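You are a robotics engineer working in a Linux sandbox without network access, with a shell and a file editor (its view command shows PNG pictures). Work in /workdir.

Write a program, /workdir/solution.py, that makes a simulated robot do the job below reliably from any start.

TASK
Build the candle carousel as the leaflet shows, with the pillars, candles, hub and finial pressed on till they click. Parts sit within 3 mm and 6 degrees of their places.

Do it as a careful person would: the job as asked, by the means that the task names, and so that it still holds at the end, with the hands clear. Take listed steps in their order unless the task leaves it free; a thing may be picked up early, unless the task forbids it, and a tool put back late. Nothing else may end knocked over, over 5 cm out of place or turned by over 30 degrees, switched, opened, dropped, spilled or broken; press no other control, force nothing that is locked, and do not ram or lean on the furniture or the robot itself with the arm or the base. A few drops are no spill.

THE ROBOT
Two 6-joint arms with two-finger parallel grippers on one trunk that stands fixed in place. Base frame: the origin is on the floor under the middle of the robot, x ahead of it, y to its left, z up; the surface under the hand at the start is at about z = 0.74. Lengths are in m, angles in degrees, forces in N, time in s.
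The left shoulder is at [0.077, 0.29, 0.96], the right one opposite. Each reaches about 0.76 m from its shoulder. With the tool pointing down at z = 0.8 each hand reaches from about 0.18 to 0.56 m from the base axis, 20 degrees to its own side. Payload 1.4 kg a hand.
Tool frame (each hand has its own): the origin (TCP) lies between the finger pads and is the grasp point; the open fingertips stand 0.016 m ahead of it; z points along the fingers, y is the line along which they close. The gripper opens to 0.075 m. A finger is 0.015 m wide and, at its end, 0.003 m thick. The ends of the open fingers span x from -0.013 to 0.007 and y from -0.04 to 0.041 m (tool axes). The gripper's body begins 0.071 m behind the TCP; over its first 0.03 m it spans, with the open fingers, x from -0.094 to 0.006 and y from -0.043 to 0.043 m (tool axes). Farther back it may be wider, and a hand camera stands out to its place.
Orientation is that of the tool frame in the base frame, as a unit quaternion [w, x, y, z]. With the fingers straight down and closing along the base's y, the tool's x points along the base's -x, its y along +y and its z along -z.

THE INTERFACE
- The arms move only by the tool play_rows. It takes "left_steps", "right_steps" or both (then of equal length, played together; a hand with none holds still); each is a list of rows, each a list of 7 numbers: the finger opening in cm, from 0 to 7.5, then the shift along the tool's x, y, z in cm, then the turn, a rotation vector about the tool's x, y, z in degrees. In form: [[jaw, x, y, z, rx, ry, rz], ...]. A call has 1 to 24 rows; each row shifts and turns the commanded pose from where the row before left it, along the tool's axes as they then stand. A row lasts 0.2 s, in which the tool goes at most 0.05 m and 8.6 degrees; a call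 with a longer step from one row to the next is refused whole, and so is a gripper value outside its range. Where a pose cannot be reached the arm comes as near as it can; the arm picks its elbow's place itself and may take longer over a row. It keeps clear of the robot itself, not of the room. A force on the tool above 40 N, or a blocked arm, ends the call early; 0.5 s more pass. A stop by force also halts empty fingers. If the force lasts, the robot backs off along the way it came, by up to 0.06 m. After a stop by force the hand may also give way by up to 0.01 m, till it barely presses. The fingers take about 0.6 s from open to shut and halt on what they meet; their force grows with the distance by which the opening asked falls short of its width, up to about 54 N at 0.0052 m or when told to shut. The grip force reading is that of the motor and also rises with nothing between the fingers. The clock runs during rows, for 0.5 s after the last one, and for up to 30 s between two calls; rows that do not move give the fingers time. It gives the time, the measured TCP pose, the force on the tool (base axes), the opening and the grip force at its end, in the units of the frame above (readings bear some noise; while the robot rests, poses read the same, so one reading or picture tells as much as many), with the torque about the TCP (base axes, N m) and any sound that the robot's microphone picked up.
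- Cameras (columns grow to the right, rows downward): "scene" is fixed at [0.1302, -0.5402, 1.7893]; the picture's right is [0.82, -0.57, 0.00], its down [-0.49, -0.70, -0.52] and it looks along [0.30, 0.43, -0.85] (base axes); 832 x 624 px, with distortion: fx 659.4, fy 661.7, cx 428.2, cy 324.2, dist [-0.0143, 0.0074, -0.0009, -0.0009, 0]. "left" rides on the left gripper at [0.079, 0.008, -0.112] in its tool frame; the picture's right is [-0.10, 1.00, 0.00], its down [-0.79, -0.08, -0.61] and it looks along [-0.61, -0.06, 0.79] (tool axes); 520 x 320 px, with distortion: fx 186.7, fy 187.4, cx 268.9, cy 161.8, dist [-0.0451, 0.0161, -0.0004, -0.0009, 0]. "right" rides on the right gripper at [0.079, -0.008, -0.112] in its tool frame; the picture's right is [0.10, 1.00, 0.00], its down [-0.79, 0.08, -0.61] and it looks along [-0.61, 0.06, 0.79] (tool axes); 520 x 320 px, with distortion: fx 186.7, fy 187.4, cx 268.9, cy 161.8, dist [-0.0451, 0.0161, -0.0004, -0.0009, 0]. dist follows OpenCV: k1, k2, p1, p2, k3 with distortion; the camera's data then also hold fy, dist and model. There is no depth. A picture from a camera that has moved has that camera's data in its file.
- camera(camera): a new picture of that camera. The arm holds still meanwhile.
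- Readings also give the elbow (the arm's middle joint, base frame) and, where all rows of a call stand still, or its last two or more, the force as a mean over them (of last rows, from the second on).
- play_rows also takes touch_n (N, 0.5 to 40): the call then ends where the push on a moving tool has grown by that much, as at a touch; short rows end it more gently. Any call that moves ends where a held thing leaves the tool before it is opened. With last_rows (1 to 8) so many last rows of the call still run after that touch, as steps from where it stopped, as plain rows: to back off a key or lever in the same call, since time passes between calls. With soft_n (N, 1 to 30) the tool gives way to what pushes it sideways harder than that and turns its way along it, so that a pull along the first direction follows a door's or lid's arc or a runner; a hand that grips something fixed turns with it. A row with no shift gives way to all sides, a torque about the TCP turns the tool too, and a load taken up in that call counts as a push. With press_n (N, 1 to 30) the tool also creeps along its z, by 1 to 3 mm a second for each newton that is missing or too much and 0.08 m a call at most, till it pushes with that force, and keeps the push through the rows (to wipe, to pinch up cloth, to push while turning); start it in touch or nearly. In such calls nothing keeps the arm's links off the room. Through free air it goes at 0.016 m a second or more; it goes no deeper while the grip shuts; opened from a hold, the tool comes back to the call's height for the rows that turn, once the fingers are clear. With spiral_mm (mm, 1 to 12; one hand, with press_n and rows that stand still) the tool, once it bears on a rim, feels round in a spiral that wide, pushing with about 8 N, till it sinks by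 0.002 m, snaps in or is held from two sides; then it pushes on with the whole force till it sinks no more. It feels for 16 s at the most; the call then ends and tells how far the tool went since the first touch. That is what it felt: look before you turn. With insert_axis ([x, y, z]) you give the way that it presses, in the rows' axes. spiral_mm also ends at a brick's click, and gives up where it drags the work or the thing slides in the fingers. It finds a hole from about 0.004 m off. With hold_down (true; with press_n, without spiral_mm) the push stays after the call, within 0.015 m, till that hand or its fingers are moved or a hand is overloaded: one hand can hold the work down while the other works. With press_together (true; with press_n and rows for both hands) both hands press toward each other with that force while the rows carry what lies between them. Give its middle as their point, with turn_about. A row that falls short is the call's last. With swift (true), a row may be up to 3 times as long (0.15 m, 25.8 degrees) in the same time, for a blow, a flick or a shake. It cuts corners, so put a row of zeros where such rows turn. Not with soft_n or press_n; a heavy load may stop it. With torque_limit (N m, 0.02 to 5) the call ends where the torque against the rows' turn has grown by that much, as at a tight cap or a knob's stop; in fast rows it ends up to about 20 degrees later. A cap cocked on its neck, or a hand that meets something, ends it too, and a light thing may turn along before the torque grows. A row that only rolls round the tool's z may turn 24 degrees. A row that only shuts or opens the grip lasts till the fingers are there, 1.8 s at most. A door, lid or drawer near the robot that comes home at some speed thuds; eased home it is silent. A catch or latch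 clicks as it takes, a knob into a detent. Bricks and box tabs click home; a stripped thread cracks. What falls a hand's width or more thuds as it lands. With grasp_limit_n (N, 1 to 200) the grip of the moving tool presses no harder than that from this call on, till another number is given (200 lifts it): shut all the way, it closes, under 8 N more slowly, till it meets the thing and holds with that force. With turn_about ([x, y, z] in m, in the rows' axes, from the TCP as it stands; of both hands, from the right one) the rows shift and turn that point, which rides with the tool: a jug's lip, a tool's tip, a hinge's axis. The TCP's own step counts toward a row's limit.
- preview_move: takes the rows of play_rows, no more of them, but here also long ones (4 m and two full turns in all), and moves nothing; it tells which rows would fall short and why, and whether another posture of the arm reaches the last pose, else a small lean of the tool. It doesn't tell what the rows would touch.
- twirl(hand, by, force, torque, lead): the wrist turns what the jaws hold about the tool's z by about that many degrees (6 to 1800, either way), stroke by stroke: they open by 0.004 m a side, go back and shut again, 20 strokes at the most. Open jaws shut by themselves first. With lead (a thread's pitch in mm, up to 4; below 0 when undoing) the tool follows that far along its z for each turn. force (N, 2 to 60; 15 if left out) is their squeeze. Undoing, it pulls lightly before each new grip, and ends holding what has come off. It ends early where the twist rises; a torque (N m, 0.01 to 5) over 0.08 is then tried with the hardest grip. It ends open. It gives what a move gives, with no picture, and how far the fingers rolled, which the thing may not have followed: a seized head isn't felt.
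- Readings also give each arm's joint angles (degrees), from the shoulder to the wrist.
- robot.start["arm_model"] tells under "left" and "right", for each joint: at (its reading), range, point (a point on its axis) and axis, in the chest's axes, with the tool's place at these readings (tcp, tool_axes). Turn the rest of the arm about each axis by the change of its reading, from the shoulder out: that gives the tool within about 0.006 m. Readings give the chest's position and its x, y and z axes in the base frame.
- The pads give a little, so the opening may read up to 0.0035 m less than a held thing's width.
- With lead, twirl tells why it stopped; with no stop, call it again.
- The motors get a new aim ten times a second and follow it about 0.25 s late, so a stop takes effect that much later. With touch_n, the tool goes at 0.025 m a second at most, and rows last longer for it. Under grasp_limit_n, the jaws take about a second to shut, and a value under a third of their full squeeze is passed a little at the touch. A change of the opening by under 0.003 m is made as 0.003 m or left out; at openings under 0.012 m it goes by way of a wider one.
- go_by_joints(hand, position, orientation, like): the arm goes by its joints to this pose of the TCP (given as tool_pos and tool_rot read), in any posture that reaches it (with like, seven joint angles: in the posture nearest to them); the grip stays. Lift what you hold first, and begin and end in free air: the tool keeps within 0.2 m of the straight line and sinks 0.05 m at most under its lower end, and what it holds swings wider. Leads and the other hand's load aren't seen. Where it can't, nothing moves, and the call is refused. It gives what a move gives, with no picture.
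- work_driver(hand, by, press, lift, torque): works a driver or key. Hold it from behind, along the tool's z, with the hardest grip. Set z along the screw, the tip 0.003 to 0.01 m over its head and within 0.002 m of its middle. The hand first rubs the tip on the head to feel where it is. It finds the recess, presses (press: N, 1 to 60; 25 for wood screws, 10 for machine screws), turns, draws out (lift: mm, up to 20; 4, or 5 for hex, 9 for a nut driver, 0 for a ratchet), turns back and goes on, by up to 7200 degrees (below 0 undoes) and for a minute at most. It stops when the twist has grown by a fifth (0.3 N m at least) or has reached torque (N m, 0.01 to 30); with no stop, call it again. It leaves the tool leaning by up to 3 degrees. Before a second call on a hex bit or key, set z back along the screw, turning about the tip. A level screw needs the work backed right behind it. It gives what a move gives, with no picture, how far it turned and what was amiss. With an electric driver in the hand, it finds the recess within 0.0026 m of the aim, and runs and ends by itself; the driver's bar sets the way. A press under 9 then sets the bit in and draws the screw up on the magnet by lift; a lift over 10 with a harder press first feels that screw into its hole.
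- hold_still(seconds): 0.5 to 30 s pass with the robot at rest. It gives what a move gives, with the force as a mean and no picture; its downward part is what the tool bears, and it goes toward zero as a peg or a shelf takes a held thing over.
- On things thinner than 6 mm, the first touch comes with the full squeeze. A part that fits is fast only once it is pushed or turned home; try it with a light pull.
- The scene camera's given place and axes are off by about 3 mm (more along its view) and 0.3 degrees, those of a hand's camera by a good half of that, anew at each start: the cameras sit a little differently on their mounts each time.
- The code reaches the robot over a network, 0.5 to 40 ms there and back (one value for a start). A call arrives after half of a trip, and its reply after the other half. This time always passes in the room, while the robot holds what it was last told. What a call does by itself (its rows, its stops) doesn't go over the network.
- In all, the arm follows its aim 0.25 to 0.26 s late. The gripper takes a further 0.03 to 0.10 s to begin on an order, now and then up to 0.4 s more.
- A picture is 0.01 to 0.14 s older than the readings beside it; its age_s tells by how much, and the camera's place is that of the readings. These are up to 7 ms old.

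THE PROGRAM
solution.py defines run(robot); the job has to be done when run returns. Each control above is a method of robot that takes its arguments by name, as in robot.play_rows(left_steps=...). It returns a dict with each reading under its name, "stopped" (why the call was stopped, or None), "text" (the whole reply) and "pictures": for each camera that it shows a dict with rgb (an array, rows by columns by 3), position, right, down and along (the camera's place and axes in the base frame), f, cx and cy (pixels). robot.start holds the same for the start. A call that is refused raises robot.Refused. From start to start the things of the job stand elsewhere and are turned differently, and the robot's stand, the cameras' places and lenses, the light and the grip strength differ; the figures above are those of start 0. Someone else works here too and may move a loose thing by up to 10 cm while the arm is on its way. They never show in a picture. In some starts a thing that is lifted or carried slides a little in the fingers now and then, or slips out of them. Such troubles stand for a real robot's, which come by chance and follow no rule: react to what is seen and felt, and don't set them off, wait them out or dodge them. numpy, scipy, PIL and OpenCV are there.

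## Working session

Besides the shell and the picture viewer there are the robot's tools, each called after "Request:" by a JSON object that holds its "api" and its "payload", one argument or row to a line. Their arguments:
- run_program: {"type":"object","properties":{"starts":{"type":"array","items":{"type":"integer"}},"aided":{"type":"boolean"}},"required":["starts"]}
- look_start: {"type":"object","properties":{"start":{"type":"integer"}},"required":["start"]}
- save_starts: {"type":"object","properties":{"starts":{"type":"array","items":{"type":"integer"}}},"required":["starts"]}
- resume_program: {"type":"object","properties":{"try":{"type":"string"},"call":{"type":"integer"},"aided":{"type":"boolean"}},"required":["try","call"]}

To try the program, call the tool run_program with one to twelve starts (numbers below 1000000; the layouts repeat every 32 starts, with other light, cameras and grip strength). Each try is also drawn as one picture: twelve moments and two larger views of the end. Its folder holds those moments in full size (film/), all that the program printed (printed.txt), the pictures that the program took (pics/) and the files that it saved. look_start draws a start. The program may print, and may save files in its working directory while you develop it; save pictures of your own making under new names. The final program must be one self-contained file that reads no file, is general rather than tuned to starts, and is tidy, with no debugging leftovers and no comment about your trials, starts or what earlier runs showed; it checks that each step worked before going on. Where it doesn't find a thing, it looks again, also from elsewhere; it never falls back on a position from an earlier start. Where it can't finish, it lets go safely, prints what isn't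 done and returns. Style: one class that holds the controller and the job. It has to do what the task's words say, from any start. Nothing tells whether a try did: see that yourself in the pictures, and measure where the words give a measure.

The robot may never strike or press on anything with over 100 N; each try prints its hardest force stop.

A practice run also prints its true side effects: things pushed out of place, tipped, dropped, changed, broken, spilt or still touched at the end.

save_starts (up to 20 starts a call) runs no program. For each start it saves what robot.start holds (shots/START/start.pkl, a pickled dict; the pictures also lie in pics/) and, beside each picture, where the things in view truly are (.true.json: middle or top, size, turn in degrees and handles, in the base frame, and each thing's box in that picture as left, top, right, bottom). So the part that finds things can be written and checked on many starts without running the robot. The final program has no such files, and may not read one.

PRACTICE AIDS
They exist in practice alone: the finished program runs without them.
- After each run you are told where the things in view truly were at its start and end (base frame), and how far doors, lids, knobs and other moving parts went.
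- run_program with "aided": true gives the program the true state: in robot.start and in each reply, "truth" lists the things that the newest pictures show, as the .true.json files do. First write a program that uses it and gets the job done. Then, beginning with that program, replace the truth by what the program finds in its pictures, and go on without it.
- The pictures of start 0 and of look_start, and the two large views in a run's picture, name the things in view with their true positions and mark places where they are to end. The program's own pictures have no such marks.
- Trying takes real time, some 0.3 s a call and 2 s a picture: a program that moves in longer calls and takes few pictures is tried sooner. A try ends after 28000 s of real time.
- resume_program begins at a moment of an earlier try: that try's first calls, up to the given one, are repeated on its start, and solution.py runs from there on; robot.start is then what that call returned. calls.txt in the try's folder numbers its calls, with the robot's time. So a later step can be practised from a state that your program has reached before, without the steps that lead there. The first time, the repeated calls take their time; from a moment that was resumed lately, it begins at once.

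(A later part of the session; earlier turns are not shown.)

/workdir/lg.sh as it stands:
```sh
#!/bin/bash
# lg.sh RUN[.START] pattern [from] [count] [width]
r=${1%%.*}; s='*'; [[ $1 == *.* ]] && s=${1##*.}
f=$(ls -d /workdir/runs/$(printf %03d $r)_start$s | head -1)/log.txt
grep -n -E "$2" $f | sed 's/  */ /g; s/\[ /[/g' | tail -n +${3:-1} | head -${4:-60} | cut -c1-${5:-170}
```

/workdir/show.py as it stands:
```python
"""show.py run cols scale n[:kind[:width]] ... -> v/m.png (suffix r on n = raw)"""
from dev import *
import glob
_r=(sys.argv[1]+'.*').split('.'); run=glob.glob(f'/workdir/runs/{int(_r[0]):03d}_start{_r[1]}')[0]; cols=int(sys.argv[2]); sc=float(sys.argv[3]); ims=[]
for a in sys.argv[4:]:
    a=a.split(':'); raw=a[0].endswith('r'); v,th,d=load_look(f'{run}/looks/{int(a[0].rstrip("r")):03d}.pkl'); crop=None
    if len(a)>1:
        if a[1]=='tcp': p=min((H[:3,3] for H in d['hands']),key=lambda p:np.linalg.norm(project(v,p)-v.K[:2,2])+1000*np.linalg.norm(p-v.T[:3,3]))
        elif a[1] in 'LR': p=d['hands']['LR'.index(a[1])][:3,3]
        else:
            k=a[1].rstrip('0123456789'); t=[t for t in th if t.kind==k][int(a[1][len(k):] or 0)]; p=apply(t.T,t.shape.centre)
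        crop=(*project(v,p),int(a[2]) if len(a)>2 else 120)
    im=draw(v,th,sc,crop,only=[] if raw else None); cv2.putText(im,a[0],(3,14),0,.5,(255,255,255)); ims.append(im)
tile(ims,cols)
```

Request:
{"api": "run_program", "payload": {
  "starts": [297,300,301,305,308,313,314,318],
  "aided": true
}}

```text
start 297: the program ran to its end; ended at 1355 s after 964 calls; force stops 0; side effects: none; picture: runs/078_start297/film.png
truly, at the start (base frame, m): carousel base middle [0.514, 0.035, 0.756], turned -95.0 degrees; turntable middle [0.413, -0.467, 0.838], turned -63.0 degrees; fir tree middle [0.568, -0.164, 0.771], turned 24.0 degrees; fir tree middle [0.304, -0.32, 0.751], turned 176.0 degrees; fir tree middle [0.614, -0.175, 0.771], turned -170.0 degrees; three-armed yoke middle [0.629, -0.374, 0.752], turned -6.0 degrees; vane middle [0.451, 0.411, 0.767], turned -3.0 degrees; vane middle [0.448, 0.336, 0.767], turned -3.0 degrees; vane middle [0.356, 0.274, 0.747], turned 111.0 degrees; vane middle [0.649, 0.464, 0.747], turned 18.0 degrees; vane middle [0.484, 0.543, 0.747], turned -63.0 degrees; vane middle [0.655, 0.25, 0.747], turned -156.0 degrees; pillar middle [0.457, -0.153, 0.825], turned -98.0 degrees; candle middle [0.403, -0.146, 0.783], turned -98.0 degrees; pillar middle [0.45, -0.205, 0.825], turned -98.0 degrees; candle middle [0.396, -0.198, 0.783], turned -98.0 degrees
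truly, at the end (base frame, m): carousel base middle [0.514, 0.035, 0.756], turned -95.0 degrees; turntable middle [0.514, 0.035, 0.844], turned 179.0 degrees; fir tree middle [0.514, 0.069, 0.802], turned -105.0 degrees; fir tree middle [0.484, 0.018, 0.802], turned -21.0 degrees; fir tree middle [0.543, 0.017, 0.801], turned -78.0 degrees; three-armed yoke middle [0.507, 0.052, 0.901], turned 25.0 degrees; vane middle [0.58, 0.059, 0.962], turned 20.0 degrees; vane middle [0.526, 0.105, 0.962], turned 80.0 degrees; vane middle [0.447, 0.01, 0.962], turned -160.0 degrees; vane middle [0.502, -0.035, 0.962], turned -100.0 degrees; vane middle [0.568, -0.01, 0.962], turned -40.0 degrees; vane middle [0.459, 0.08, 0.962], turned 140.0 degrees; pillar middle [0.587, 0.028, 0.823], turned -132.0 degrees; candle middle [0.571, 0.115, 0.797], turned -118.0 degrees; pillar middle [0.484, 0.101, 0.823], turned -103.0 degrees; candle middle [0.416, 0.044, 0.797], turned -93.0 degrees
All parts are built in.
real 1203s robot 1355s clicks 8

start 300: the program ran to its end; ended at 1308 s after 963 calls; force stops 0; side effects: none; picture: runs/078_start300/film.png
truly, at the start (base frame, m): carousel base middle [0.501, 0.041, 0.756], turned -98.0 degrees; turntable middle [0.324, -0.5, 0.83], turned 158.0 degrees; fir tree middle [0.456, -0.403, 0.771], turned 175.0 degrees; fir tree middle [0.446, -0.282, 0.771], turned -88.0 degrees; fir tree middle [0.536, -0.138, 0.771], turned -22.0 degrees; three-armed yoke middle [0.693, -0.325, 0.752], turned 139.0 degrees; vane middle [0.273, 0.393, 0.747], turned -81.0 degrees; vane middle [0.54, 0.251, 0.747], turned -86.0 degrees; vane middle [0.406, 0.309, 0.755], turned 93.0 degrees; vane middle [0.413,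 0.5, 0.747], turned 166.0 degrees; vane middle [0.645, 0.486, 0.747], turned -142.0 degrees; vane middle [0.632, 0.339, 0.747], turned -57.0 degrees; pillar middle [0.395, -0.157, 0.825], turned -91.0 degrees; candle middle [0.34, -0.156, 0.783], turned -91.0 degrees; pillar middle [0.394, -0.209, 0.825], turned -91.0 degrees; candle middle [0.339, -0.208, 0.783], turned -91.0 degrees
truly, at the end (base frame, m): carousel base middle [0.503, 0.043, 0.756], turned -97.0 degrees; turntable middle [0.503, 0.043, 0.844], turned 28.0 degrees; fir tree middle [0.519, 0.013, 0.802], turned -83.0 degrees; fir tree middle [0.469, 0.044, 0.802], turned -104.0 degrees; fir tree middle [0.521, 0.072, 0.801], turned -117.0 degrees; three-armed yoke middle [0.492, 0.029, 0.901], turned 143.0 degrees; vane middle [0.572, 0.028, 0.962], turned -12.0 degrees; vane middle [0.434, 0.058, 0.962], turned 168.0 degrees; vane middle [0.456, -0.009, 0.962], turned -132.0 degrees; vane middle [0.525, -0.024, 0.962], turned -72.0 degrees; vane middle [0.481, 0.111, 0.961], turned 108.0 degrees; vane middle [0.551, 0.096, 0.961], turned 48.0 degrees; pillar middle [0.576, 0.035, 0.823], turned -113.0 degrees; candle middle [0.562, 0.122, 0.797], turned -98.0 degrees; pillar middle [0.474, 0.11, 0.823], turned -79.0 degrees; candle middle [0.406, 0.054, 0.797], turned -83.0 degrees
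All parts are built in.
real 1151s robot 1308s clicks 8

start 301: the program ran to its end; ended at 1155 s after 842 calls; force stops 0; side effects: none; picture: runs/078_start301/film.png
truly, at the start (base frame, m): carousel base middle [0.425, 0.042, 0.756], turned -90.0 degrees; turntable middle [0.331, -0.455, 0.83], turned -10.0 degrees; fir tree middle [0.441, -0.329, 0.771], turned -126.0 degrees; fir tree middle [0.444, -0.218, 0.771], turned 25.0 degrees; fir tree middle [0.24, 0.073, 0.771], turned 130.0 degrees; three-armed yoke middle [0.574, -0.23, 0.752], turned 96.0 degrees; vane middle [0.393, 0.505, 0.747], turned 10.0 degrees; vane middle [0.34, 0.34, 0.767], turned 0.0 degrees; vane middle [0.227, 0.329, 0.747], turned 77.0 degrees; vane middle [0.581, 0.507, 0.747], turned 110.0 degrees; vane middle [0.58, 0.318, 0.747], turned 0.0 degrees; vane middle [0.549, 0.224, 0.747], turned -3.0 degrees; pillar middle [0.35, -0.124, 0.825], turned -84.0 degrees; candle middle [0.296, -0.129, 0.783], turned -84.0 degrees; pillar middle [0.356, -0.176, 0.825], turned -84.0 degrees; candle middle [0.301, -0.181, 0.783], turned -84.0 degrees
truly, at the end (base frame, m): carousel base middle [0.425, 0.042, 0.756], turned -90.0 degrees; turntable middle [0.425, 0.042, 0.844], turned 141.0 degrees; fir tree middle [0.446, 0.068, 0.802], turned -28.0 degrees; fir tree middle [0.436, 0.01, 0.802], turned 165.0 degrees; fir tree middle [0.391, 0.048, 0.801], turned -139.0 degrees; three-armed yoke middle [0.415, 0.027, 0.901], turned 150.0 degrees; vane middle [0.47, -0.011, 0.962], turned -49.0 degrees; vane middle [0.401, -0.025, 0.962], turned -109.0 degrees; vane middle [0.378, 0.096, 0.961], turned 131.0 degrees; vane middle [0.355, 0.029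, 0.961], turned -169.0 degrees; vane middle [0.494, 0.056, 0.962], turned 11.0 degrees; vane middle [0.447, 0.109, 0.962], turned 71.0 degrees; pillar middle [0.388, 0.106, 0.823], turned -64.0 degrees; candle middle [0.474, 0.127, 0.797], turned -100.0 degrees; pillar middle [0.498, 0.042, 0.823], turned -149.0 degrees; candle middle [0.327, 0.042, 0.797], turned -65.0 degrees
All parts are built in.
real 1072s robot 1155s clicks 8

start 305: the program ran to its end; ended at 1217 s after 966 calls; force stops 0; side effects: none; picture: runs/078_start305/film.png
truly, at the start (base frame, m): carousel base middle [0.47, 0.096, 0.756], turned -94.0 degrees; turntable middle [0.388, -0.373, 0.83], turned 156.0 degrees; fir tree middle [0.26, -0.034, 0.771], turned -55.0 degrees; fir tree middle [0.268, -0.095, 0.771], turned 60.0 degrees; fir tree middle [0.488, -0.065, 0.771], turned 45.0 degrees; three-armed yoke middle [0.619, -0.224, 0.752], turned -39.0 degrees; vane middle [0.269, 0.393, 0.747], turned 120.0 degrees; vane middle [0.417, 0.573, 0.747], turned -173.0 degrees; vane middle [0.429, 0.294, 0.751], turned -105.0 degrees; vane middle [0.635, 0.53, 0.747], turned 20.0 degrees; vane middle [0.54, 0.39, 0.767], turned 0.0 degrees; vane middle [0.563, 0.3, 0.747], turned -136.0 degrees; pillar middle [0.423, -0.078, 0.825], turned -90.0 degrees; candle middle [0.368, -0.078, 0.783], turned -90.0 degrees; pillar middle [0.423, -0.13, 0.825], turned -90.0 degrees; candle middle [0.368, -0.13, 0.783], turned -90.0 degrees
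truly, at the end (base frame, m): carousel base middle [0.471, 0.096, 0.756], turned -94.0 degrees; turntable middle [0.471, 0.096, 0.844], turned -55.0 degrees; fir tree middle [0.502, 0.081, 0.802], turned -169.0 degrees; fir tree middle [0.468, 0.13, 0.801], turned 58.0 degrees; fir tree middle [0.443, 0.077, 0.801], turned -77.0 degrees; three-armed yoke middle [0.462, 0.113, 0.901], turned 26.0 degrees; vane middle [0.426, 0.151, 0.962], turned 130.0 degrees; vane middle [0.401, 0.084, 0.962], turned -170.0 degrees; vane middle [0.516, 0.042, 0.962], turned -50.0 degrees; vane middle [0.495, 0.163, 0.962], turned 70.0 degrees; vane middle [0.541, 0.108, 0.962], turned 10.0 degrees; vane middle [0.446, 0.03, 0.962], turned -110.0 degrees; pillar middle [0.544, 0.091, 0.823], turned -129.0 degrees; candle middle [0.525, 0.178, 0.797], turned -120.0 degrees; pillar middle [0.438, 0.162, 0.823], turned -79.0 degrees; candle middle [0.373, 0.103, 0.797], turned -69.0 degrees
All parts are built in.
real 1088s robot 1217s clicks 8

start 308: the program ran to its end; ended at 1020 s after 751 calls; force stops 0; side effects: none; picture: runs/078_start308/film.png
truly, at the start (base frame, m): carousel base middle [0.513, 0.17, 0.756], turned -100.0 degrees; turntable middle [0.323, -0.274, 0.844], turned 156.0 degrees; fir tree middle [0.288, 0.192, 0.771], turned -16.0 degrees; fir tree middle [0.494, -0.012, 0.771], turned -173.0 degrees; fir tree middle [0.601, -0.018, 0.771], turned 168.0 degrees; three-armed yoke middle [0.704, -0.182, 0.752], turned 89.0 degrees; vane middle [0.332, 0.609, 0.747], turned 152.0 degrees; vane middle [0.409, 0.42, 0.755], turned -180.0 degrees; vane middle [0.39, 0.365, 0.767], turned 0.0 degrees; vane middle [0.54, 0.515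, 0.767], turned 0.0 degrees; vane middle [0.604, 0.373, 0.747], turned 162.0 degrees; vane middle [0.485, 0.61, 0.747], turned 32.0 degrees; pillar middle [0.412, -0.026, 0.825], turned -96.0 degrees; candle middle [0.358, -0.021, 0.783], turned -96.0 degrees; pillar middle [0.407, -0.078, 0.825], turned -96.0 degrees; candle middle [0.353, -0.073, 0.783], turned -96.0 degrees
truly, at the end (base frame, m): carousel base middle [0.513, 0.17, 0.756], turned -100.0 degrees; turntable middle [0.513, 0.17, 0.844], turned -50.0 degrees; fir tree middle [0.545, 0.159, 0.802], turned -109.0 degrees; fir tree middle [0.507, 0.203, 0.801], turned -103.0 degrees; fir tree middle [0.487, 0.148, 0.802], turned -118.0 degrees; three-armed yoke middle [0.501, 0.157, 0.901], turned 140.0 degrees; vane middle [0.483, 0.234, 0.962], turned 115.0 degrees; vane middle [0.443, 0.176, 0.962], turned 175.0 degrees; vane middle [0.584, 0.164, 0.962], turned -5.0 degrees; vane middle [0.554, 0.228, 0.962], turned 55.0 degrees; vane middle [0.473, 0.112, 0.962], turned -125.0 degrees; vane middle [0.543, 0.106, 0.962], turned -65.0 degrees; pillar middle [0.585, 0.157, 0.823], turned -60.0 degrees; candle middle [0.417, 0.188, 0.797], turned -98.0 degrees; pillar middle [0.489, 0.239, 0.823], turned -77.0 degrees; candle middle [0.577, 0.245, 0.797], turned -55.0 degrees
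All parts are built in.
real 961s robot 1020s clicks 8

start 313: the program ran to its end; ended at 2079 s after 1205 calls; force stops 1, the hardest at 40 N; side effects: none; picture: runs/078_start313/film.png
truly, at the start (base frame, m): carousel base middle [0.51, 0.092, 0.756], turned -89.0 degrees; turntable middle [0.457, -0.414, 0.83], turned -10.0 degrees; fir tree middle [0.532, -0.088, 0.771], turned 162.0 degrees; fir tree middle [0.318, -0.219, 0.771], turned -29.0 degrees; fir tree middle [0.326, -0.263, 0.771], turned 180.0 degrees; three-armed yoke middle [0.721, -0.209, 0.752], turned 114.0 degrees; vane middle [0.524, 0.601, 0.747], turned 103.0 degrees; vane middle [0.449, 0.373, 0.767], turned -2.0 degrees; vane middle [0.445, 0.298, 0.767], turned -2.0 degrees; vane middle [0.732, 0.456, 0.747], turned 22.0 degrees; vane middle [0.649, 0.221, 0.747], turned -81.0 degrees; vane middle [0.638, 0.343, 0.747], turned -27.0 degrees; pillar middle [0.446, -0.065, 0.825], turned -88.0 degrees; candle middle [0.391, -0.067, 0.783], turned -88.0 degrees; pillar middle [0.448, -0.117, 0.825], turned -88.0 degrees; candle middle [0.393, -0.119, 0.783], turned -88.0 degrees
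truly, at the end (base frame, m): carousel base middle [0.511, 0.092, 0.756], turned -89.0 degrees; turntable middle [0.511, 0.092, 0.844], turned 144.0 degrees; fir tree middle [0.525, 0.061, 0.801], turned 176.0 degrees; fir tree middle [0.531, 0.12, 0.801], turned 145.0 degrees; fir tree middle [0.477, 0.096, 0.802], turned -117.0 degrees; three-armed yoke middle [0.502, 0.076, 0.901], turned 151.0 degrees; vane middle [0.486, 0.026, 0.962], turned -111.0 degrees; vane middle [0.536, 0.159, 0.962], turned 69.0 degrees; vane middle [0.466, 0.147, 0.962], turned 129.0 degrees; vane middle [0.556, 0.038, 0.961], turned -51.0 degrees; vane middle [0.581, 0.104, 0.961], turned 9.0 degrees; vane middle [0.441, 0.081, 0.962], turned -171.0 degrees; pillar middle [0.584, 0.094, 0.823], turned -118.0 degrees; candle middle [0.558, 0.178, 0.797], turned -101.0 degrees; pillar middle [0.475, 0.029, 0.823], turned -36.0 degrees; candle middle [0.561, 0.008, 0.797], turned -32.0 degrees
Not done: 1 x finial not built in
real 1573s robot 2079s clicks 7

start 314: the program ran to its end; ended at 1672 s after 1074 calls; force stops 1, the hardest at 40 N; side effects: none; picture: runs/078_start314/film.png
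truly, at the start (base frame, m): carousel base middle [0.552, 0.097, 0.756], turned -82.0 degrees; turntable middle [0.415, -0.317, 0.844], turned -152.0 degrees; fir tree middle [0.534, -0.074, 0.771], turned 128.0 degrees; fir tree middle [0.569, -0.356, 0.771], turned 113.0 degrees; fir tree middle [0.366, -0.024, 0.771], turned -154.0 degrees; three-armed yoke middle [0.611, -0.222, 0.752], turned 82.0 degrees; vane middle [0.44, 0.465, 0.767], turned 0.0 degrees; vane middle [0.316, 0.322, 0.747], turned 55.0 degrees; vane middle [0.44, 0.315, 0.767], turned 0.0 degrees; vane middle [0.65, 0.302, 0.747], turned -28.0 degrees; vane middle [0.593, 0.522, 0.747], turned 141.0 degrees; vane middle [0.452, 0.599, 0.747], turned 158.0 degrees; pillar middle [0.473, -0.078, 0.825], turned -90.0 degrees; candle middle [0.418, -0.078, 0.783], turned -90.0 degrees; pillar middle [0.473, -0.13, 0.825], turned -90.0 degrees; candle middle [0.418, -0.13, 0.783], turned -90.0 degrees
truly, at the end (base frame, m): carousel base middle [0.553, 0.097, 0.756], turned -82.0 degrees; turntable middle [0.553, 0.097, 0.844], turned 78.0 degrees; fir tree middle [0.53, 0.072, 0.802], turned 85.0 degrees; fir tree middle [0.543, 0.129, 0.801], turned -3.0 degrees; fir tree middle [0.586, 0.089, 0.801], turned 61.0 degrees; three-armed yoke middle [0.542, 0.111, 0.901], turned 38.0 degrees; vane middle [0.587, 0.035, 0.962], turned -61.0 degrees; vane middle [0.482, 0.099, 0.962], turned 179.0 degrees; vane middle [0.624, 0.095, 0.961], turned -1.0 degrees; vane middle [0.59, 0.157, 0.962], turned 59.0 degrees; vane middle [0.519, 0.159, 0.962], turned 119.0 degrees; vane middle [0.516, 0.037, 0.962], turned -121.0 degrees; pillar middle [0.625, 0.107, 0.823], turned -107.0 degrees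; candle middle [0.59, 0.188, 0.797], turned -98.0 degrees; pillar middle [0.526, 0.029, 0.823], turned -31.0 degrees; candle middle [0.614, 0.02, 0.797], turned -42.0 degrees
All parts are built in.
real 1692s robot 1672s clicks 8

start 318: the program ran to its end; ended at 1856 s after 1355 calls; force stops 0; side effects: none; picture: runs/078_start318/film.png
truly, at the start (base frame, m): carousel base middle [0.55, -0.003, 0.756], turned -88.0 degrees; turntable middle [0.404, -0.506, 0.838], turned 38.0 degrees; fir tree middle [0.369, -0.144, 0.771], turned -71.0 degrees; fir tree middle [0.62, -0.203, 0.771], turned 158.0 degrees; fir tree middle [0.313, -0.269, 0.771], turned 166.0 degrees; three-armed yoke middle [0.664, -0.361, 0.752], turned 18.0 degrees; vane middle [0.462, 0.386, 0.752], turned -28.0 degrees; vane middle [0.44, 0.29, 0.767], turned 0.0 degrees; vane middle [0.44, 0.215, 0.767], turned 0.0 degrees; vane middle [0.76, 0.288, 0.747], turned -13.0 degrees; vane middle [0.59, 0.29, 0.767], turned 0.0 degrees; vane middle [0.613, 0.19, 0.747], turned -69.0 degrees; pillar middle [0.516, -0.186, 0.825], turned -92.0 degrees; candle middle [0.461, -0.185, 0.783], turned -92.0 degrees; pillar middle [0.515, -0.238, 0.825], turned -92.0 degrees; candle middle [0.46, -0.237, 0.783], turned -92.0 degrees
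truly, at the end (base frame, m): carousel base middle [0.551, -0.002, 0.756], turned -89.0 degrees; turntable middle [0.55, -0.002, 0.844], turned 32.0 degrees; fir tree middle [0.516, -0.003, 0.802], turned -142.0 degrees; fir tree middle [0.569, -0.031, 0.801], turned 165.0 degrees; fir tree middle [0.567, 0.028, 0.801], turned 88.0 degrees; three-armed yoke middle [0.541, 0.014, 0.901], turned 31.0 degrees; vane middle [0.535, 0.067, 0.962], turned 103.0 degrees; vane middle [0.618, -0.023, 0.961], turned -17.0 degrees; vane middle [0.499, -0.05, 0.962], turned -137.0 degrees; vane middle [0.483, 0.019, 0.962], turned 163.0 degrees; vane middle [0.567, -0.071, 0.961], turned -77.0 degrees; vane middle [0.603, 0.046, 0.962], turned 43.0 degrees; pillar middle [0.624, -0.001, 0.823], turned -122.0 degrees; candle middle [0.598, 0.084, 0.797], turned -111.0 degrees; pillar middle [0.516, -0.066, 0.823], turned -40.0 degrees; candle middle [0.602, -0.086, 0.797], turned -26.0 degrees
All parts are built in.
real 1562s robot 1856s clicks 8
```

```bash
cd /workdir; cat runs/078_*/othersounds.txt; ./lg.sh 78.313 'MOVE finial|TROUBLE|RELEASED finial|thud|pop|GONE|SLID |HELD|REPRESS|SIGHT fin|PINCH' 0 200 210; for s in 297 300 301 305 308 314 318; do echo == $s; ./lg.sh 78.$s 'TROUBLE|HELD|thud|REPRESS|DRAWN.* 0\.[0-5]' 0 30 150; done
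```

```text
41:[31] SIGHT finial 0.87 new [351.5 193. 748.4] False 
428:[815] play r 1 at [504.4 94.1 920.1] w 25.2 heard: pop
468:[882] SIGHT finial 0.72 was 0.43 [350.8 194.1 747.6] False [-1.3 1.7 -1.1]
659:[1220] MOVE finial left cost 5.7 from [352.1 192. 748.8] to ('hub', array([508.8, 98.7, 960.7])) grip [0. 0. 20.] [-0.6 0. -0.8] [0. 1. 0.]
674:[1244] SLID [3.2 -1.2 13.4] [1.6 17.1 0.9]
680:[1271] play l 23 {'firm': True} at [500.6 87.8 995.2] w 17.4 left hand out of reach, approached as far as the arm can: row 12 (row 12: joint 4 at its end (1 is at the shoulder); short by 0.008 m and 2.0 deg
685:[1273] RELEASED finial 0.02/35 [0. -0. -9.3] tilt 0.0
686:[1273] GONE? vane 0.11/54 0.04 [503.2 80.6 961.3]
== 297
213:[276] TROUBLE the tree lies otherwise than expected
== 300
472:[858] TROUBLE something is in the way of the vane
484:[874] TROUBLE something is in the way of the vane
== 301
== 305
== 308
== 314
72:[98] TROUBLE the jaws missed the vane
461:[838] TROUBLE the jaws do not seem to hold the yoke
542:[996] HELD UP stopped in row 2 (right hand): the held thing left the tool; the commanded pose is now the measured one stopped in row 2 (right hand
543:[996] TROUBLE the yoke slipped out
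651:[1166] HELD UP stopped in row 6 (left hand): the force on the tool passed its limit at 40 N (the readings are from after the stop); the commanded 
652:[1166] TROUBLE the left arm was stopped
686:[1210] TROUBLE the vane lies otherwise than expected
822:[1425] TROUBLE the vane lies otherwise than expected
842:[1460] TROUBLE the vane lies otherwise than expected
854:[1480] TROUBLE the vane lies otherwise than expected
889:[1530] TROUBLE the finial lies otherwise than expected
== 318
394:[829] TROUBLE the yoke would not go in
420:[878] REPRESS pillar [626.1 -1.1 747. ] 9 5 2 -0.2
430:[896] REPRESS pillar [517.6 -66.6 747.2] 10 5 1 -0.1
440:[915] REPRESS pillar [515.1 59.6 746.9] 10 5 1 -0.1
497:[1034] REPRESS pillar [626.1 -1.6 746.7] 12 7 2 -0.2
509:[1052] REPRESS pillar [517.5 -66.4 747.1] 13 7 1 -0.2
518:[1082] REPRESS pillar [514.8 59.7 747. ] 13 7 1 -0.2
557:[1170] REPRESS pillar [626.2 -0.8 746.6] 14 9 2 -0.3
569:[1194] REPRESS pillar [517.6 -66.5 747. ] 15 9 1 -0.2
578:[1223] REPRESS pillar [514.6 59.7 747. ] 15 9 1 -0.2
618:[1318] REPRESS pillar [626.3 -1. 746.6] 16 11 2 -0.3
628:[1342] REPRESS pillar [517.6 -66.9 746.9] 17 11 1 -0.2
637:[1368] REPRESS pillar [515.2 59.5 747. ] 17 11 1 -0.3cat: 'runs/078_*/othersounds.txt': No such file or directory
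```

View /workdir/runs/078_start313/film.png

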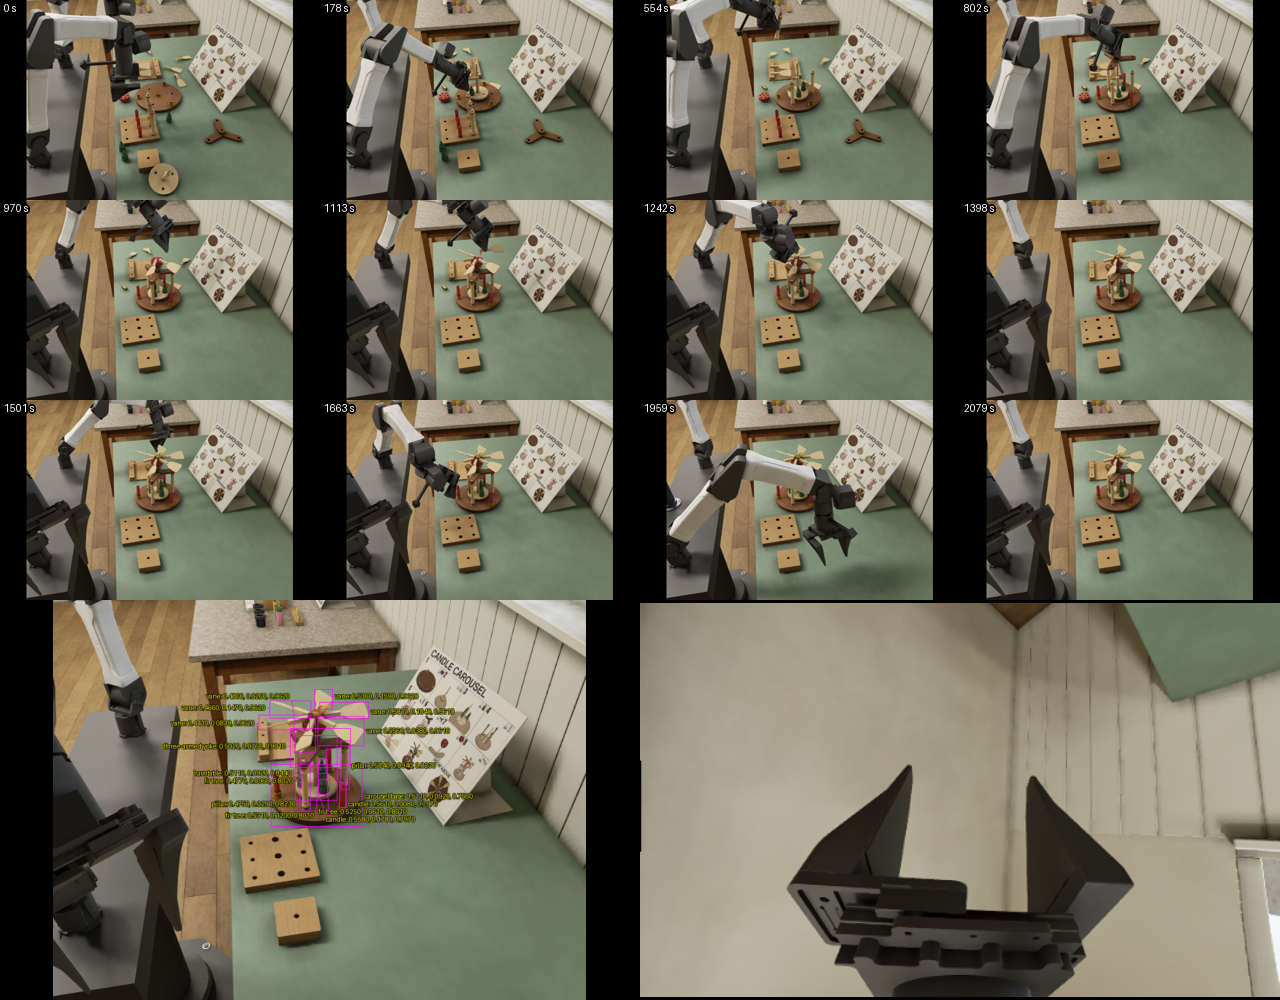

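```bash
cd /workdir; sed -n 657,700p runs/078_start313/log.txt | cut -c1-330; export OMP_NUM_THREADS=1; sed -n 1,135p src/i_job.py
```

```text
[1220]    STEP finial
[1220] LOOK 218 scene moved [ 0. -0.  0.  0.  0.  0.] 0.79s 
[1220]    MOVE finial left cost 5.7 from [352.1 192.  748.8] to ('hub', array([508.8,  98.7, 960.7])) grip [ 0.  0. 20.] [-0.6  0.  -0.8]    [0. 1. 0.]
[1228] LOOK 219 left moved [-1.  -0.3  0.4 -0.1 -0.  -0. ] 0.95s pill 0.43/81
[1228]    confirm finial 0.83/40 True [ 0.1  0.3 -0.1] [-0.1 -0.  -0. ]
[1230] LOOK 220 left moved [ 0.2  0.4  0.3 -0.1  0.   0.2] 0.57s pill 0.35/49 fini 0.49/42 tray 0.49/153
[1231]    shut 17.4 18.6 [0.2 0.8 0.5]
[1233] LOOK 221 left moved [-0.4  0.3  0.1 -0.  -0.  -0. ] 0.77s fini 0.68/28
[1233]    load 0.68/28
[1240] LOOK 222 left moved [ 0.3  0.1 -0.3  0.1 -0.   0.1] 0.72s yoke 0.55/47 hub 0.24/27 fini 0.26/28
[1240]    load 0.26/28
[1240]    SLID? 7 0.30/6 0.59/17
[1240] LOOK 223 scene moved [ 0. -0.  0.  0.  0.  0.] 1.69s 
[1244] LOOK 224 left moved [-0.3 -0.4 -0.   0.   0.1 -0.1] 1.09s hub 0.48/26 fini 0.21/25
[1244]    load 0.21/25
[1244]    SLID? 5 0.34/8 0.63/19
[1244] LOOK 224 left moved [ 0.  -0.1  0.   0.   0.  -0. ] 0.69s hub 0.35/36 fini 0.56/28
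[1244]    SLID [ 3.2 -1.2 13.4] [ 1.6 17.1  0.9]
[1253]    down 10 0.2,-0.2,-0.5/0.0 -0.3,-0.3,-6.7/0.0 1.9,-1.0,-8.0/0.0 1.3,-1.9,-7.9/0.0
[1253]    home [ 1.3 -1.8  3.6] [-0.3 -1.  -0.3] soft 5.2
[1258]    push 14 [ 0.5 -1.4  6.1] 0
[1263]    push 18 [ 0.2 -1.6 -0.1] 0
[1268]    push 22 [ 2.7 -0.5  0.1] 0
[1271]  play l 23 {'firm': True} at [500.6  87.8 995.2] w 17.4 left hand out of reach, approached as far as the arm can: row 12 (row 12: joint 4 at its end (1 is at the shoulder); short by 0.008 m and 2.0 degrees) | heard: pop, pop
[1271]    push 26 [ -5.4  -7.7 -12.7] 0
[1272]  play l 1 {'firm': True} at [498.6  91.3 985.7] w 31.5 heard: snap, snap | stops so far: 1, the hardest at 40 N | stopped in row 1 (left hand): the force on the tool passed its limit at 40 N (the readings are from after the stop); the commanded pose is no
[1273]  play l 4  at [ 489.6   87.4 1004.6] w 31.5 left hand out of reach, approached as far as the arm can: row 3 (row 3: joint 4 at its end (1 is at the shoulder); short by 0.009 m and 0.0 degrees)
[1273] LOOK 225 left moved [ 0.5  0.3  0.6  0.1 -0.1  0. ] 0.70s yoke 0.43/46 cand 0.55/21 hub 0.48/49 vane 0.11/54 fini 0.02/35
[1273]    RELEASED finial 0.02/35 [ 0.  -0.  -9.3] tilt 0.0
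[1273]    GONE? vane 0.11/54 0.04 [503.2  80.6 961.3]

[1273] CHECKPOINT c896 call 896 real 1144 robot 662
[1273]    STEP finial
[1273] LOOK 226 scene moved [ 0.  0. -0. -0.  0.  0.] 0.81s hub 0.44/45
[1273]    SEARCH finial [509.4  98.5 740. ] left
[1286] LOOK 227 left moved [-0.8 -1.3  0.6  0.1 -0.2 -0.1] 0.89s vane 0.40/30
[1286]    SEARCH finial [522.9 110.2 740. ] left
[1293] LOOK 228 left moved [-0.   0.9  0.1 -0.1 -0.2  0. ] 0.72s pill 0.52/87
[1293]    SEARCH finial [ 405.2 -115.2  740. ] right
[1303] LOOK 229 right moved [ 0.1 -0.1  0.  -0.1  0.1  0.1] 0.20s 
[1303]    SEARCH finial [494.1 170.2 740. ] left
[1313] LOOK 230 left moved [ 0.1  1.1 -0.3  0.  -0.   0.1] 0.76s 
[1313]    SEARCH finial [470.9 200.6 740. ] left
[1321] LOOK 231 left moved [-0.1  0.4  0.1 -0.  -0.1 -0.2] 0.47s 
    # ------------------------------------------------------------ handling

    def ready(self, arm, jaw):
        """Give the empty jaws an opening."""
        if abs(jaw - arm.opening) > EMPTY:
            self.withdraw(arm, jaw)
            self.set_jaw(arm, jaw)
        arm.jaw = jaw
        if arm.opening > jaw + 1.5 * EMPTY:
            self.let_go(arm, arm.opening + JAW_PLAY)
            raise Trouble(f"something is between the {arm.name} jaws")

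    def engage(self, arm, jaw):
        """Get the other arm out of the way and set this one's opening."""
        self.park(self.other(arm))
        self.ready(arm, jaw)

    def close_in(self, move, jaw):
        """Bring the open jaws close to a part and look at it, following it if it has moved."""
        arm, part = move.arm, move.part
        self.engage(arm, jaw)
        for _ in range(2):
            expected = part.T
            self.travel(arm, backed(expected @ move.hold))
            view = self.look(arm)
            self.review(view, part)
            self.note("confirm", part.kind, "%.2f/%d" % agreement(view.cache["found"], part), part in self.things, gap(expected, part.T)[:3] / MM, gap(expected, part.T)[3:] / DEG)
            if part in self.loose() and belies(view, part) and belies(self.align(view), part):
                self.lose(part)
            if part not in self.things or np.isinf(self.rate(arm, part.T @ move.hold, jaw, self.solids(part), ease=1)):
                raise Trouble(f"the {part.kind} lies otherwise than expected")
            if alike(part.kind, expected, part.T):
                break

    def lose(self, part):
        """Forget where a part is, so that it is looked for anew, lying in any way."""
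        self.assume(part, part.T, None, FIRM)
        self.things = [thing for thing in self.things if thing is not part]
        self.fallen.add(part.kind)
        part.seat = None

    def grasp(self, move):
        """Take hold of a part, if it lies as the move expects."""
        arm, part = move.arm, move.part
        self.attempt = part.T @ move.hold
        self.close_in(move, move.grip.opening or JAWS[part.kind])
        self.glide(arm, part.T @ move.hold, 0.008)
        self.look(arm)
        self.settle(arm, part.T @ move.hold, 1 * MM, 1.2 * MM)
        if np.linalg.norm(gap(arm.hand.T, part.T @ move.hold)[:3]) > 4 * MM:
            self.note("kept", gap(arm.hand.T, part.T @ move.hold)[:3] / MM, arm.force)
            self.glide(arm, backed(arm.hand.T))
            raise Trouble(f"something keeps the jaws from the {part.kind}")
        self.shut(move)

    def shut(self, move):
        """Shut the jaws on a part. Where they come askew: gently at first, and hard once it is off its support."""
        arm, part, grip, jaw = move.arm, move.part, move.grip, move.arm.jaw
        point = apply(move.hold @ inv(grip.hold), grip.point)
        held = inv(arm.hand.T) @ part.T @ grip.hold @ inv((grip.becomes or grip).hold)
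        if grip.becomes or grip.askew:
            self.set_jaw(arm, 0, grasp_limit_n=GENTLE)
            self.note("gentle", round(arm.opening / MM, 1))
            self.play(arm, [raised(arm.command, 8 * MM)], firm=True)
        self.set_jaw(arm, 0, grasp_limit_n=200)
        self.note("shut", round(arm.opening / MM, 1), round((grip.width or 0) / MM, 1), gap(part.T @ move.hold, arm.hand.T)[:3] / MM)
        misfit = abs(arm.opening + PAD_GIVE - grip.width) if grip.width else 0
        if arm.opening < EMPTY or misfit > (5 if grip.askew else 3.5) * MM:
            self.let_go(arm, jaw)
            if not part.seat:
                self.lose(part)
            raise Trouble(f"the jaws missed the {part.kind}")
        axis = long_axis(part.kind, held)
        R = swing(unit(Y - axis * axis[1]), Y) @ held[:3, :3]
        if part.kind == "vane" and arm.opening < SQUARE:
            face = R[:, np.abs(R[1]).argmax()]
            R = swing(face * np.sign(face[1]), Y) @ R
        doubt = IN_HAND * (1 + grip.askew) + (part.kind == "yoke") * np.r_[0, 0, 0, 3 * DEG * np.abs(R[:, 2])]
        doubt += spread(1, 6) * (grip.width is None)
        self.assume(part, arm.hand.T @ pose(apply(held, point) * (1, 0, 1) - R @ point, R), arm.hand, doubt, point)
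        arm.load, arm.sure = part, True

    def let_go(self, arm, jaw):
        arm.load = None
        self.set_jaw(arm, jaw)
        self.glide(arm, backed(arm.hand.T))

    def check_load(self, arm, view):
        """Find what the hand holds anew if a picture shows that it has slid. Tells whether it has stayed put."""
        part, before, doubt = arm.load, arm.load.local, self.doubt(arm.load)
        self.check_built(self.align(view))
        self.note("load", "%.2f/%d" % agreement(view.cache["found"], part))
        if not shows(view, part, 0.5):
            slides = self.rng.normal(0, np.maximum(SLIDE, 2 * doubt), (4000, 6)) * self.rng.uniform(0.2, 1, (4000, 1))
            hits, best = math.prod(agreement(view.cache["found"], part)), None
            self.things.remove(part)
            canvas = make_canvas(view, self.things + self.robot_parts, self.table)
            self.probe.kind, self.probe.shape = part.kind, part.shape
            sightings = [self.sight(canvas, part.T @ spin(turn * DEG), arm.hand, 0)
                         for turn in ((0, -8, 8, -16, 16) if part.kind == "yoke" else (0,))]
            sightings.append(self.best_sighting(canvas, arm.hand.T @ nudged(pose(), slides) @ before, arm.hand, 0))
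            self.things.append(part)
            self.note("SLID?", "%.0f" % hits, *["%.2f/%.0f" % (one.share, one.hits) for one in sightings])
            for sighting in sightings:
                if sighting.share > 0.4 and sighting.hits > (1.25 * hits + 8) * (1 if sighting.share > 0.6 else 1.5):
                    best = nearest_turn(sighting.T, part.T, SYMMETRY.get(part.kind))
                hits = max(hits, sighting.hits * (sighting.share > 0.4))
            if best is not None:
                self.assume(part, best, arm.hand, IN_HAND, apply(inv(best), arm.hand.T[:3, 3]))
                self.align(view)
                self.note("SLID", gap(before, part.local)[:3] / MM, gap(before, part.local)[3:] / DEG)
        if view.camera is arm.camera:
            arm.sure = not belies(view, part, 0.27)
        change = gap(before, part.local)
        return np.linalg.norm(change[:3]) < 4 * MM and np.linalg.norm(change[3:]) < 5 * DEG

    def carrying(self, arm, T, near):
        """The tool's pose, close to `near`, that gives the load pose T or one that is as good."""
        return nearest_turn(T, near @ arm.load.local, KEYED.get(arm.load.kind)) @ inv(arm.load.local)

    def bear(self, arm, tool, force):
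        """The command that presses the load down with this force while the tool is at that pose."""
        return straining(arm, tool, apply(tool, arm.load.local[:3, 3]), force)

    def descend(self, arm, tool, depth):
        """Lower the load in small steps to so far past the pose of its first touch. Returns how deep it got.

        Above the mouth the steps centre the load; below it they bear down a notch harder whenever it sticks.
        """
        tip, notch = apply(arm.load.local, TIPS.get(arm.load.kind, np.zeros(3))), 3.5 * MM / softness(arm, arm.joints)
        lag, centring, sinking, force, height = gap(arm.hand.anchor, arm.command)[:3], np.zeros(3), 0.0, 0.0, np.inf
        most = 1.3 if tool[2, 3] > TABLE_Z + YOKE_TOP + 30 * MM else 2.7
        trace = []
        for count in range(28):
            miss = apply(arm.hand.T, tip) - apply(tool, tip)
```

```bash
cd /workdir; sed -n 135,262p src/i_job.py
```

```text
            miss = apply(arm.hand.T, tip) - apply(tool, tip)
            sank, height, aside = height - miss[2], miss[2], miss * (1, 1, 0)
            stuck, astray = sank < 0.6 * MM, aside - within(aside, 1.2 * MM)
            trace.append("%.1f,%.1f,%.1f/%.1f" % (*(miss / MM), force))
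            if height < -depth or stuck and (force > most or height < min(2 * MM - depth, -SUNK)):
                break
            if height > 3.5 * MM and count > 13:
                self.note("way", *trace)
                raise Trouble(f"something is in the way of the {arm.load.kind}")
            step = 3.5 * MM if 3 * MM - depth < height < -4 * MM or height > 9 * MM else 2 * MM
            if height > 2.5 * MM:
                waiting = np.linalg.norm(aside) > 1.2 * MM and height < 6 * MM and count < 10
                centring = within(centring - 0.7 * aside, 10 * MM)
                sinking = min(sinking + (stuck and not waiting) * 1.5 * MM, 9 * MM)
                step = 0 if waiting else step - min(np.linalg.norm(aside) / 2, 1 * MM)
            else:
                centring = within(centring - 0.6 * astray, 10 * MM)
                force = force + notch if stuck else force / 2 if sank > 1.2 * MM else force
            goal = pose(lag + centring - sinking * Z) @ self.bear(arm, raised(tool, height - step), force)
            if not self.play(arm, line(arm.command, goal, 0.008)):
                raise Trouble(f"the {arm.name} arm falls short")
        self.note("down", len(trace), *[t for t in trace if float(t.split(",")[2].split("/")[0]) < 3.5])
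        return -height

    def enter(self, arm, mouth, near, depth, dabs):
        """Bring the load to the pose at which it first touches, and dab about there till it sinks in."""
        expected, host = mouth.T, mouth.host
        for count, aim in enumerate(SEARCH[:dabs]):
            self.glide(arm, self.carrying(arm, raised(mouth.T, 13 * MM), near), 0.006)
            if count % 3 == 1:
                self.review(self.look())
            view = self.picture(arm)
            if count and host in self.rotor() and arm.load.kind in POKES:
                self.find_spin(view, self.first("turntable"), math.pi / len(SYMMETRY[host.kind]), 5)
            self.check_load(arm, view)
            if not arm.sure:
                raise Trouble(f"it cannot be seen how the {arm.load.kind} sits in the jaws")
            if not self.stays(mouth, expected, 12 * MM):
                raise Trouble(f"the place for the {arm.load.kind} has moved")
            tool = pose(aim) @ self.carrying(arm, mouth.T, near)
            if self.descend(arm, tool, depth) > SUNK:
                return
            self.pull(arm, raised(tool, 16 * MM))
            self.jostle(host)
            self.loosen(arm.load, IN_HAND / 2)
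        raise Trouble(f"the {arm.load.kind} would not go in")

    def stays(self, place, T, tolerance):
        """Whether a place is still about there."""
        return (place.host is None or place.host in self.things) and np.linalg.norm(gap(place.T, T)[:3]) < tolerance

    def pull(self, arm, tool):
        """Raise the load to this pose of the tool against friction."""
        for force in (0.7, 1.5, 3):
            self.play(arm, line(arm.command, self.bear(arm, tool, -force), 0.015))
            if arm.hand.T[2, 3] > tool[2, 3] - 1.5 * MM:
                break

    def jostle(self, thing):
        """Allow for what a touch does to the thing and to those that bear it."""
        while thing is not None:
            self.loosen(thing, PLAY.get(thing.kind, FIRM) if thing.play is None else thing.play)
            thing = thing.parent

    def push_home(self, arm, place, near, forces):
        """Press the load straight down onto its seat with these forces. Tells whether it has clicked."""
        offset = arm.load.T[:3, 3] - place.T[:3, 3]
        point = place.T[:3, 3] + within(offset * (1, 1, 0), 1 * MM) + offset * Z
        upright = self.carrying(arm, pose(point, place.T[:3, :3]), near)
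        self.note("home", offset / MM, gap(upright, arm.hand.T)[3:] / DEG, "soft %.1f" % (softness(arm, arm.joints) / MM))
        clicked = self.press(arm, upright, point, forces)
        self.jostle(place.host)
        return clicked and place.clicks

    def press(self, arm, tool, point, forces):
        """Bear down at a point with one force after the other, till a click is heard. Tells whether it is."""
        snaps = self.snaps
        for force in np.minimum(forces, min(28, MOST_LEAD / softness(arm, arm.joints))):
            up, down = (np.linspace(1, force, min(most, round(force / step) + 2))[1:]
                        for most, step in ((14, 1.5), (9, 2.5)))
            course = np.r_[up, force, force, down[-2::-1], 0.5 if force < 6 else -0.7]
            if not self.play(arm, list(straining(arm, tool, point, course)), firm=True):
                self.failures.append(self.attempt)
            self.note("push", round(force, 1), gap(tool, arm.hand.T)[:3] / MM, self.snaps - snaps)
            if self.snaps > snaps:
                return True
        return False

    def pin(self, part, place):
        """Take a part to stand on the axis of its place; its height stays to be measured."""
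        seen = inv(place.T) @ part.T
        play = PLAY.get(part.kind, FIRM) if part.play is None else part.play
        self.assume(part, raised(nearest_turn(place.T, part.T, KEYED.get(part.kind)), seen[2, 3]), place.host,
                    np.maximum(play, spread(0, 0, 1.5, 2)), TIPS.get(part.kind, np.zeros(3)))

    def release(self, arm, place, clicked):
        """Let go of the load, and count it as built in if it has clicked or is seen to stand in a seat."""
        part, seating = arm.load, place in self.seats[arm.load.kind]
        if place.host is None:
            self.suppose(part, nearest_turn(place.T, part.T, KEYED.get(part.kind)))
            self.restless.add(part)
        else:
            self.pin(part, place)
        if place in self.seats["yoke"]:
            self.first("turntable").play = GUIDED
            self.pin(self.first("turntable"), self.seats["turntable"][0])
        self.let_go(arm, arm.opening + JAW_PLAY)
        view = self.picture(arm)
        if place.host is not None and place.height(part) > PROUD:
            self.note("high", round(place.height(part) / MM, 1))
            self.pick(view, part, pose(np.outer(np.linspace(-place.height(part), 0, 5), Z)) @ part.anchor)
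        if place in self.seats["turntable"] + self.seats["hub"]:
            self.find_spin(view, part, math.pi / len(SYMMETRY[part.kind]))
        self.align(view)
        self.note("RELEASED", part.kind, "%.2f/%d" % agreement(view.cache["found"], part), (inv(place.T) @ part.T)[:3, 3] / MM, "tilt %.1f" % (tilt_of(inv(place.T) @ part.T) / DEG))
        highest = place.depth - 3 * MM if self.pressings.get(part, 0) < 2 else 3 * MM
        part.seat = place if seating and (clicked or shows(view, part, 0.3) and place.height(part) < highest) else None
        if seating:
            self.served.add(place)
        if part.seat and part not in self.pressings:
            sure = clicked and place.height(part) < 1.6 * MM
            self.pressings[part], self.setbacks = TRUST[part.kind] if sure and place.clicks else 0, 0
        if not part.seat and not shows(view, part, 0.3):
            self.lose(part)
        self.review(view)

    def deliver(self, arm, wish=None):
        """Put the load at the place wished for, or else wherever it can be gripped anew."""
```

```bash
cd /workdir; export OMP_NUM_THREADS=1; python3 show.py 78.313 4 6 220r:tcp:90 221r:tcp:90 222r:tcp:90 224r:tcp:90 220:tcp:90 221:tcp:90 222:tcp:90 224:tcp:90 225r:tcp:90 227r:hub0:90 228r:hub0:90 226r:hub0:90;  grep -n "finial" src/*.py | cut -c1-220
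```

```text
src/b2_parts.py:50:        "finial": make_shape(lathe([(0, 7.8), (12, 7.8), (17, 9.3), (23, 9.3), (31, 6.5), (46, 0.4)], BRASS)),
src/d2_detect.py:38:    "finial": [(0, 85)], "vane": [(-30, 8), (0, 0), (-25, -6), (-25, 18)]}
src/d2_detect.py:39:FALLS = {"turntable": [(0, 45), (0, 70), (0, 106)], "candle": [(0, 0)], "finial": [(0, 0)], "vane": [(-76, -5)],
src/d2_detect.py:186:PERCHING = ("vane", "tree", "pillar", "candle", "finial", "hub")
src/e2_grips.py:64:    "finial": (grips_at((0, 0, 21), 18.6, 7) + grips_at((0, 0, 21), 18.6, 10.5, 0.2)
src/e2_grips.py:141:         "finial": ("hub", spots([(0, 0)], 29.2), 11.5 * MM, 14)}
src/e2_grips.py:144:TRUST = {"pillar": 0.1, "candle": 4.5, "hub": 3.5, "finial": 3.5}
src/e2_grips.py:145:POKED = {"tree": "tree", "vane": "vane", "finial": "vane"}     # by what the rotor is turned for each kind of part
src/e2_grips.py:152:           "candle": [(0, 0, 20, 4), (0, 0, 50, 4)], "finial": [(0, 0, 7, 12), (0, 0, 20, 5)]}
src/e2_grips.py:160:          "finial": [(0, 0, 1), (0, 85, 1)]}
src/e2_grips.py:175:        "finial": spread(0.2, 1, 0.1, 1)} | dict.fromkeys(("tray", "rack", "block"), spread(2, 0, 0, 1.5))
src/f_control.py:12:       "candle": 3, "vane": 6, "tree": 3, "finial": 1}
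src/h_plan.py:75:        for yaw in ALL_ROUND if kind != "finial" else ALL_ROUND[:4] - 15 * DEG:
src/h_plan.py:186:            if (part.kind in ("vane", "finial") and np.linalg.norm(part.T[:3, 3] - base.T[:3, 3]) < 0.3
```

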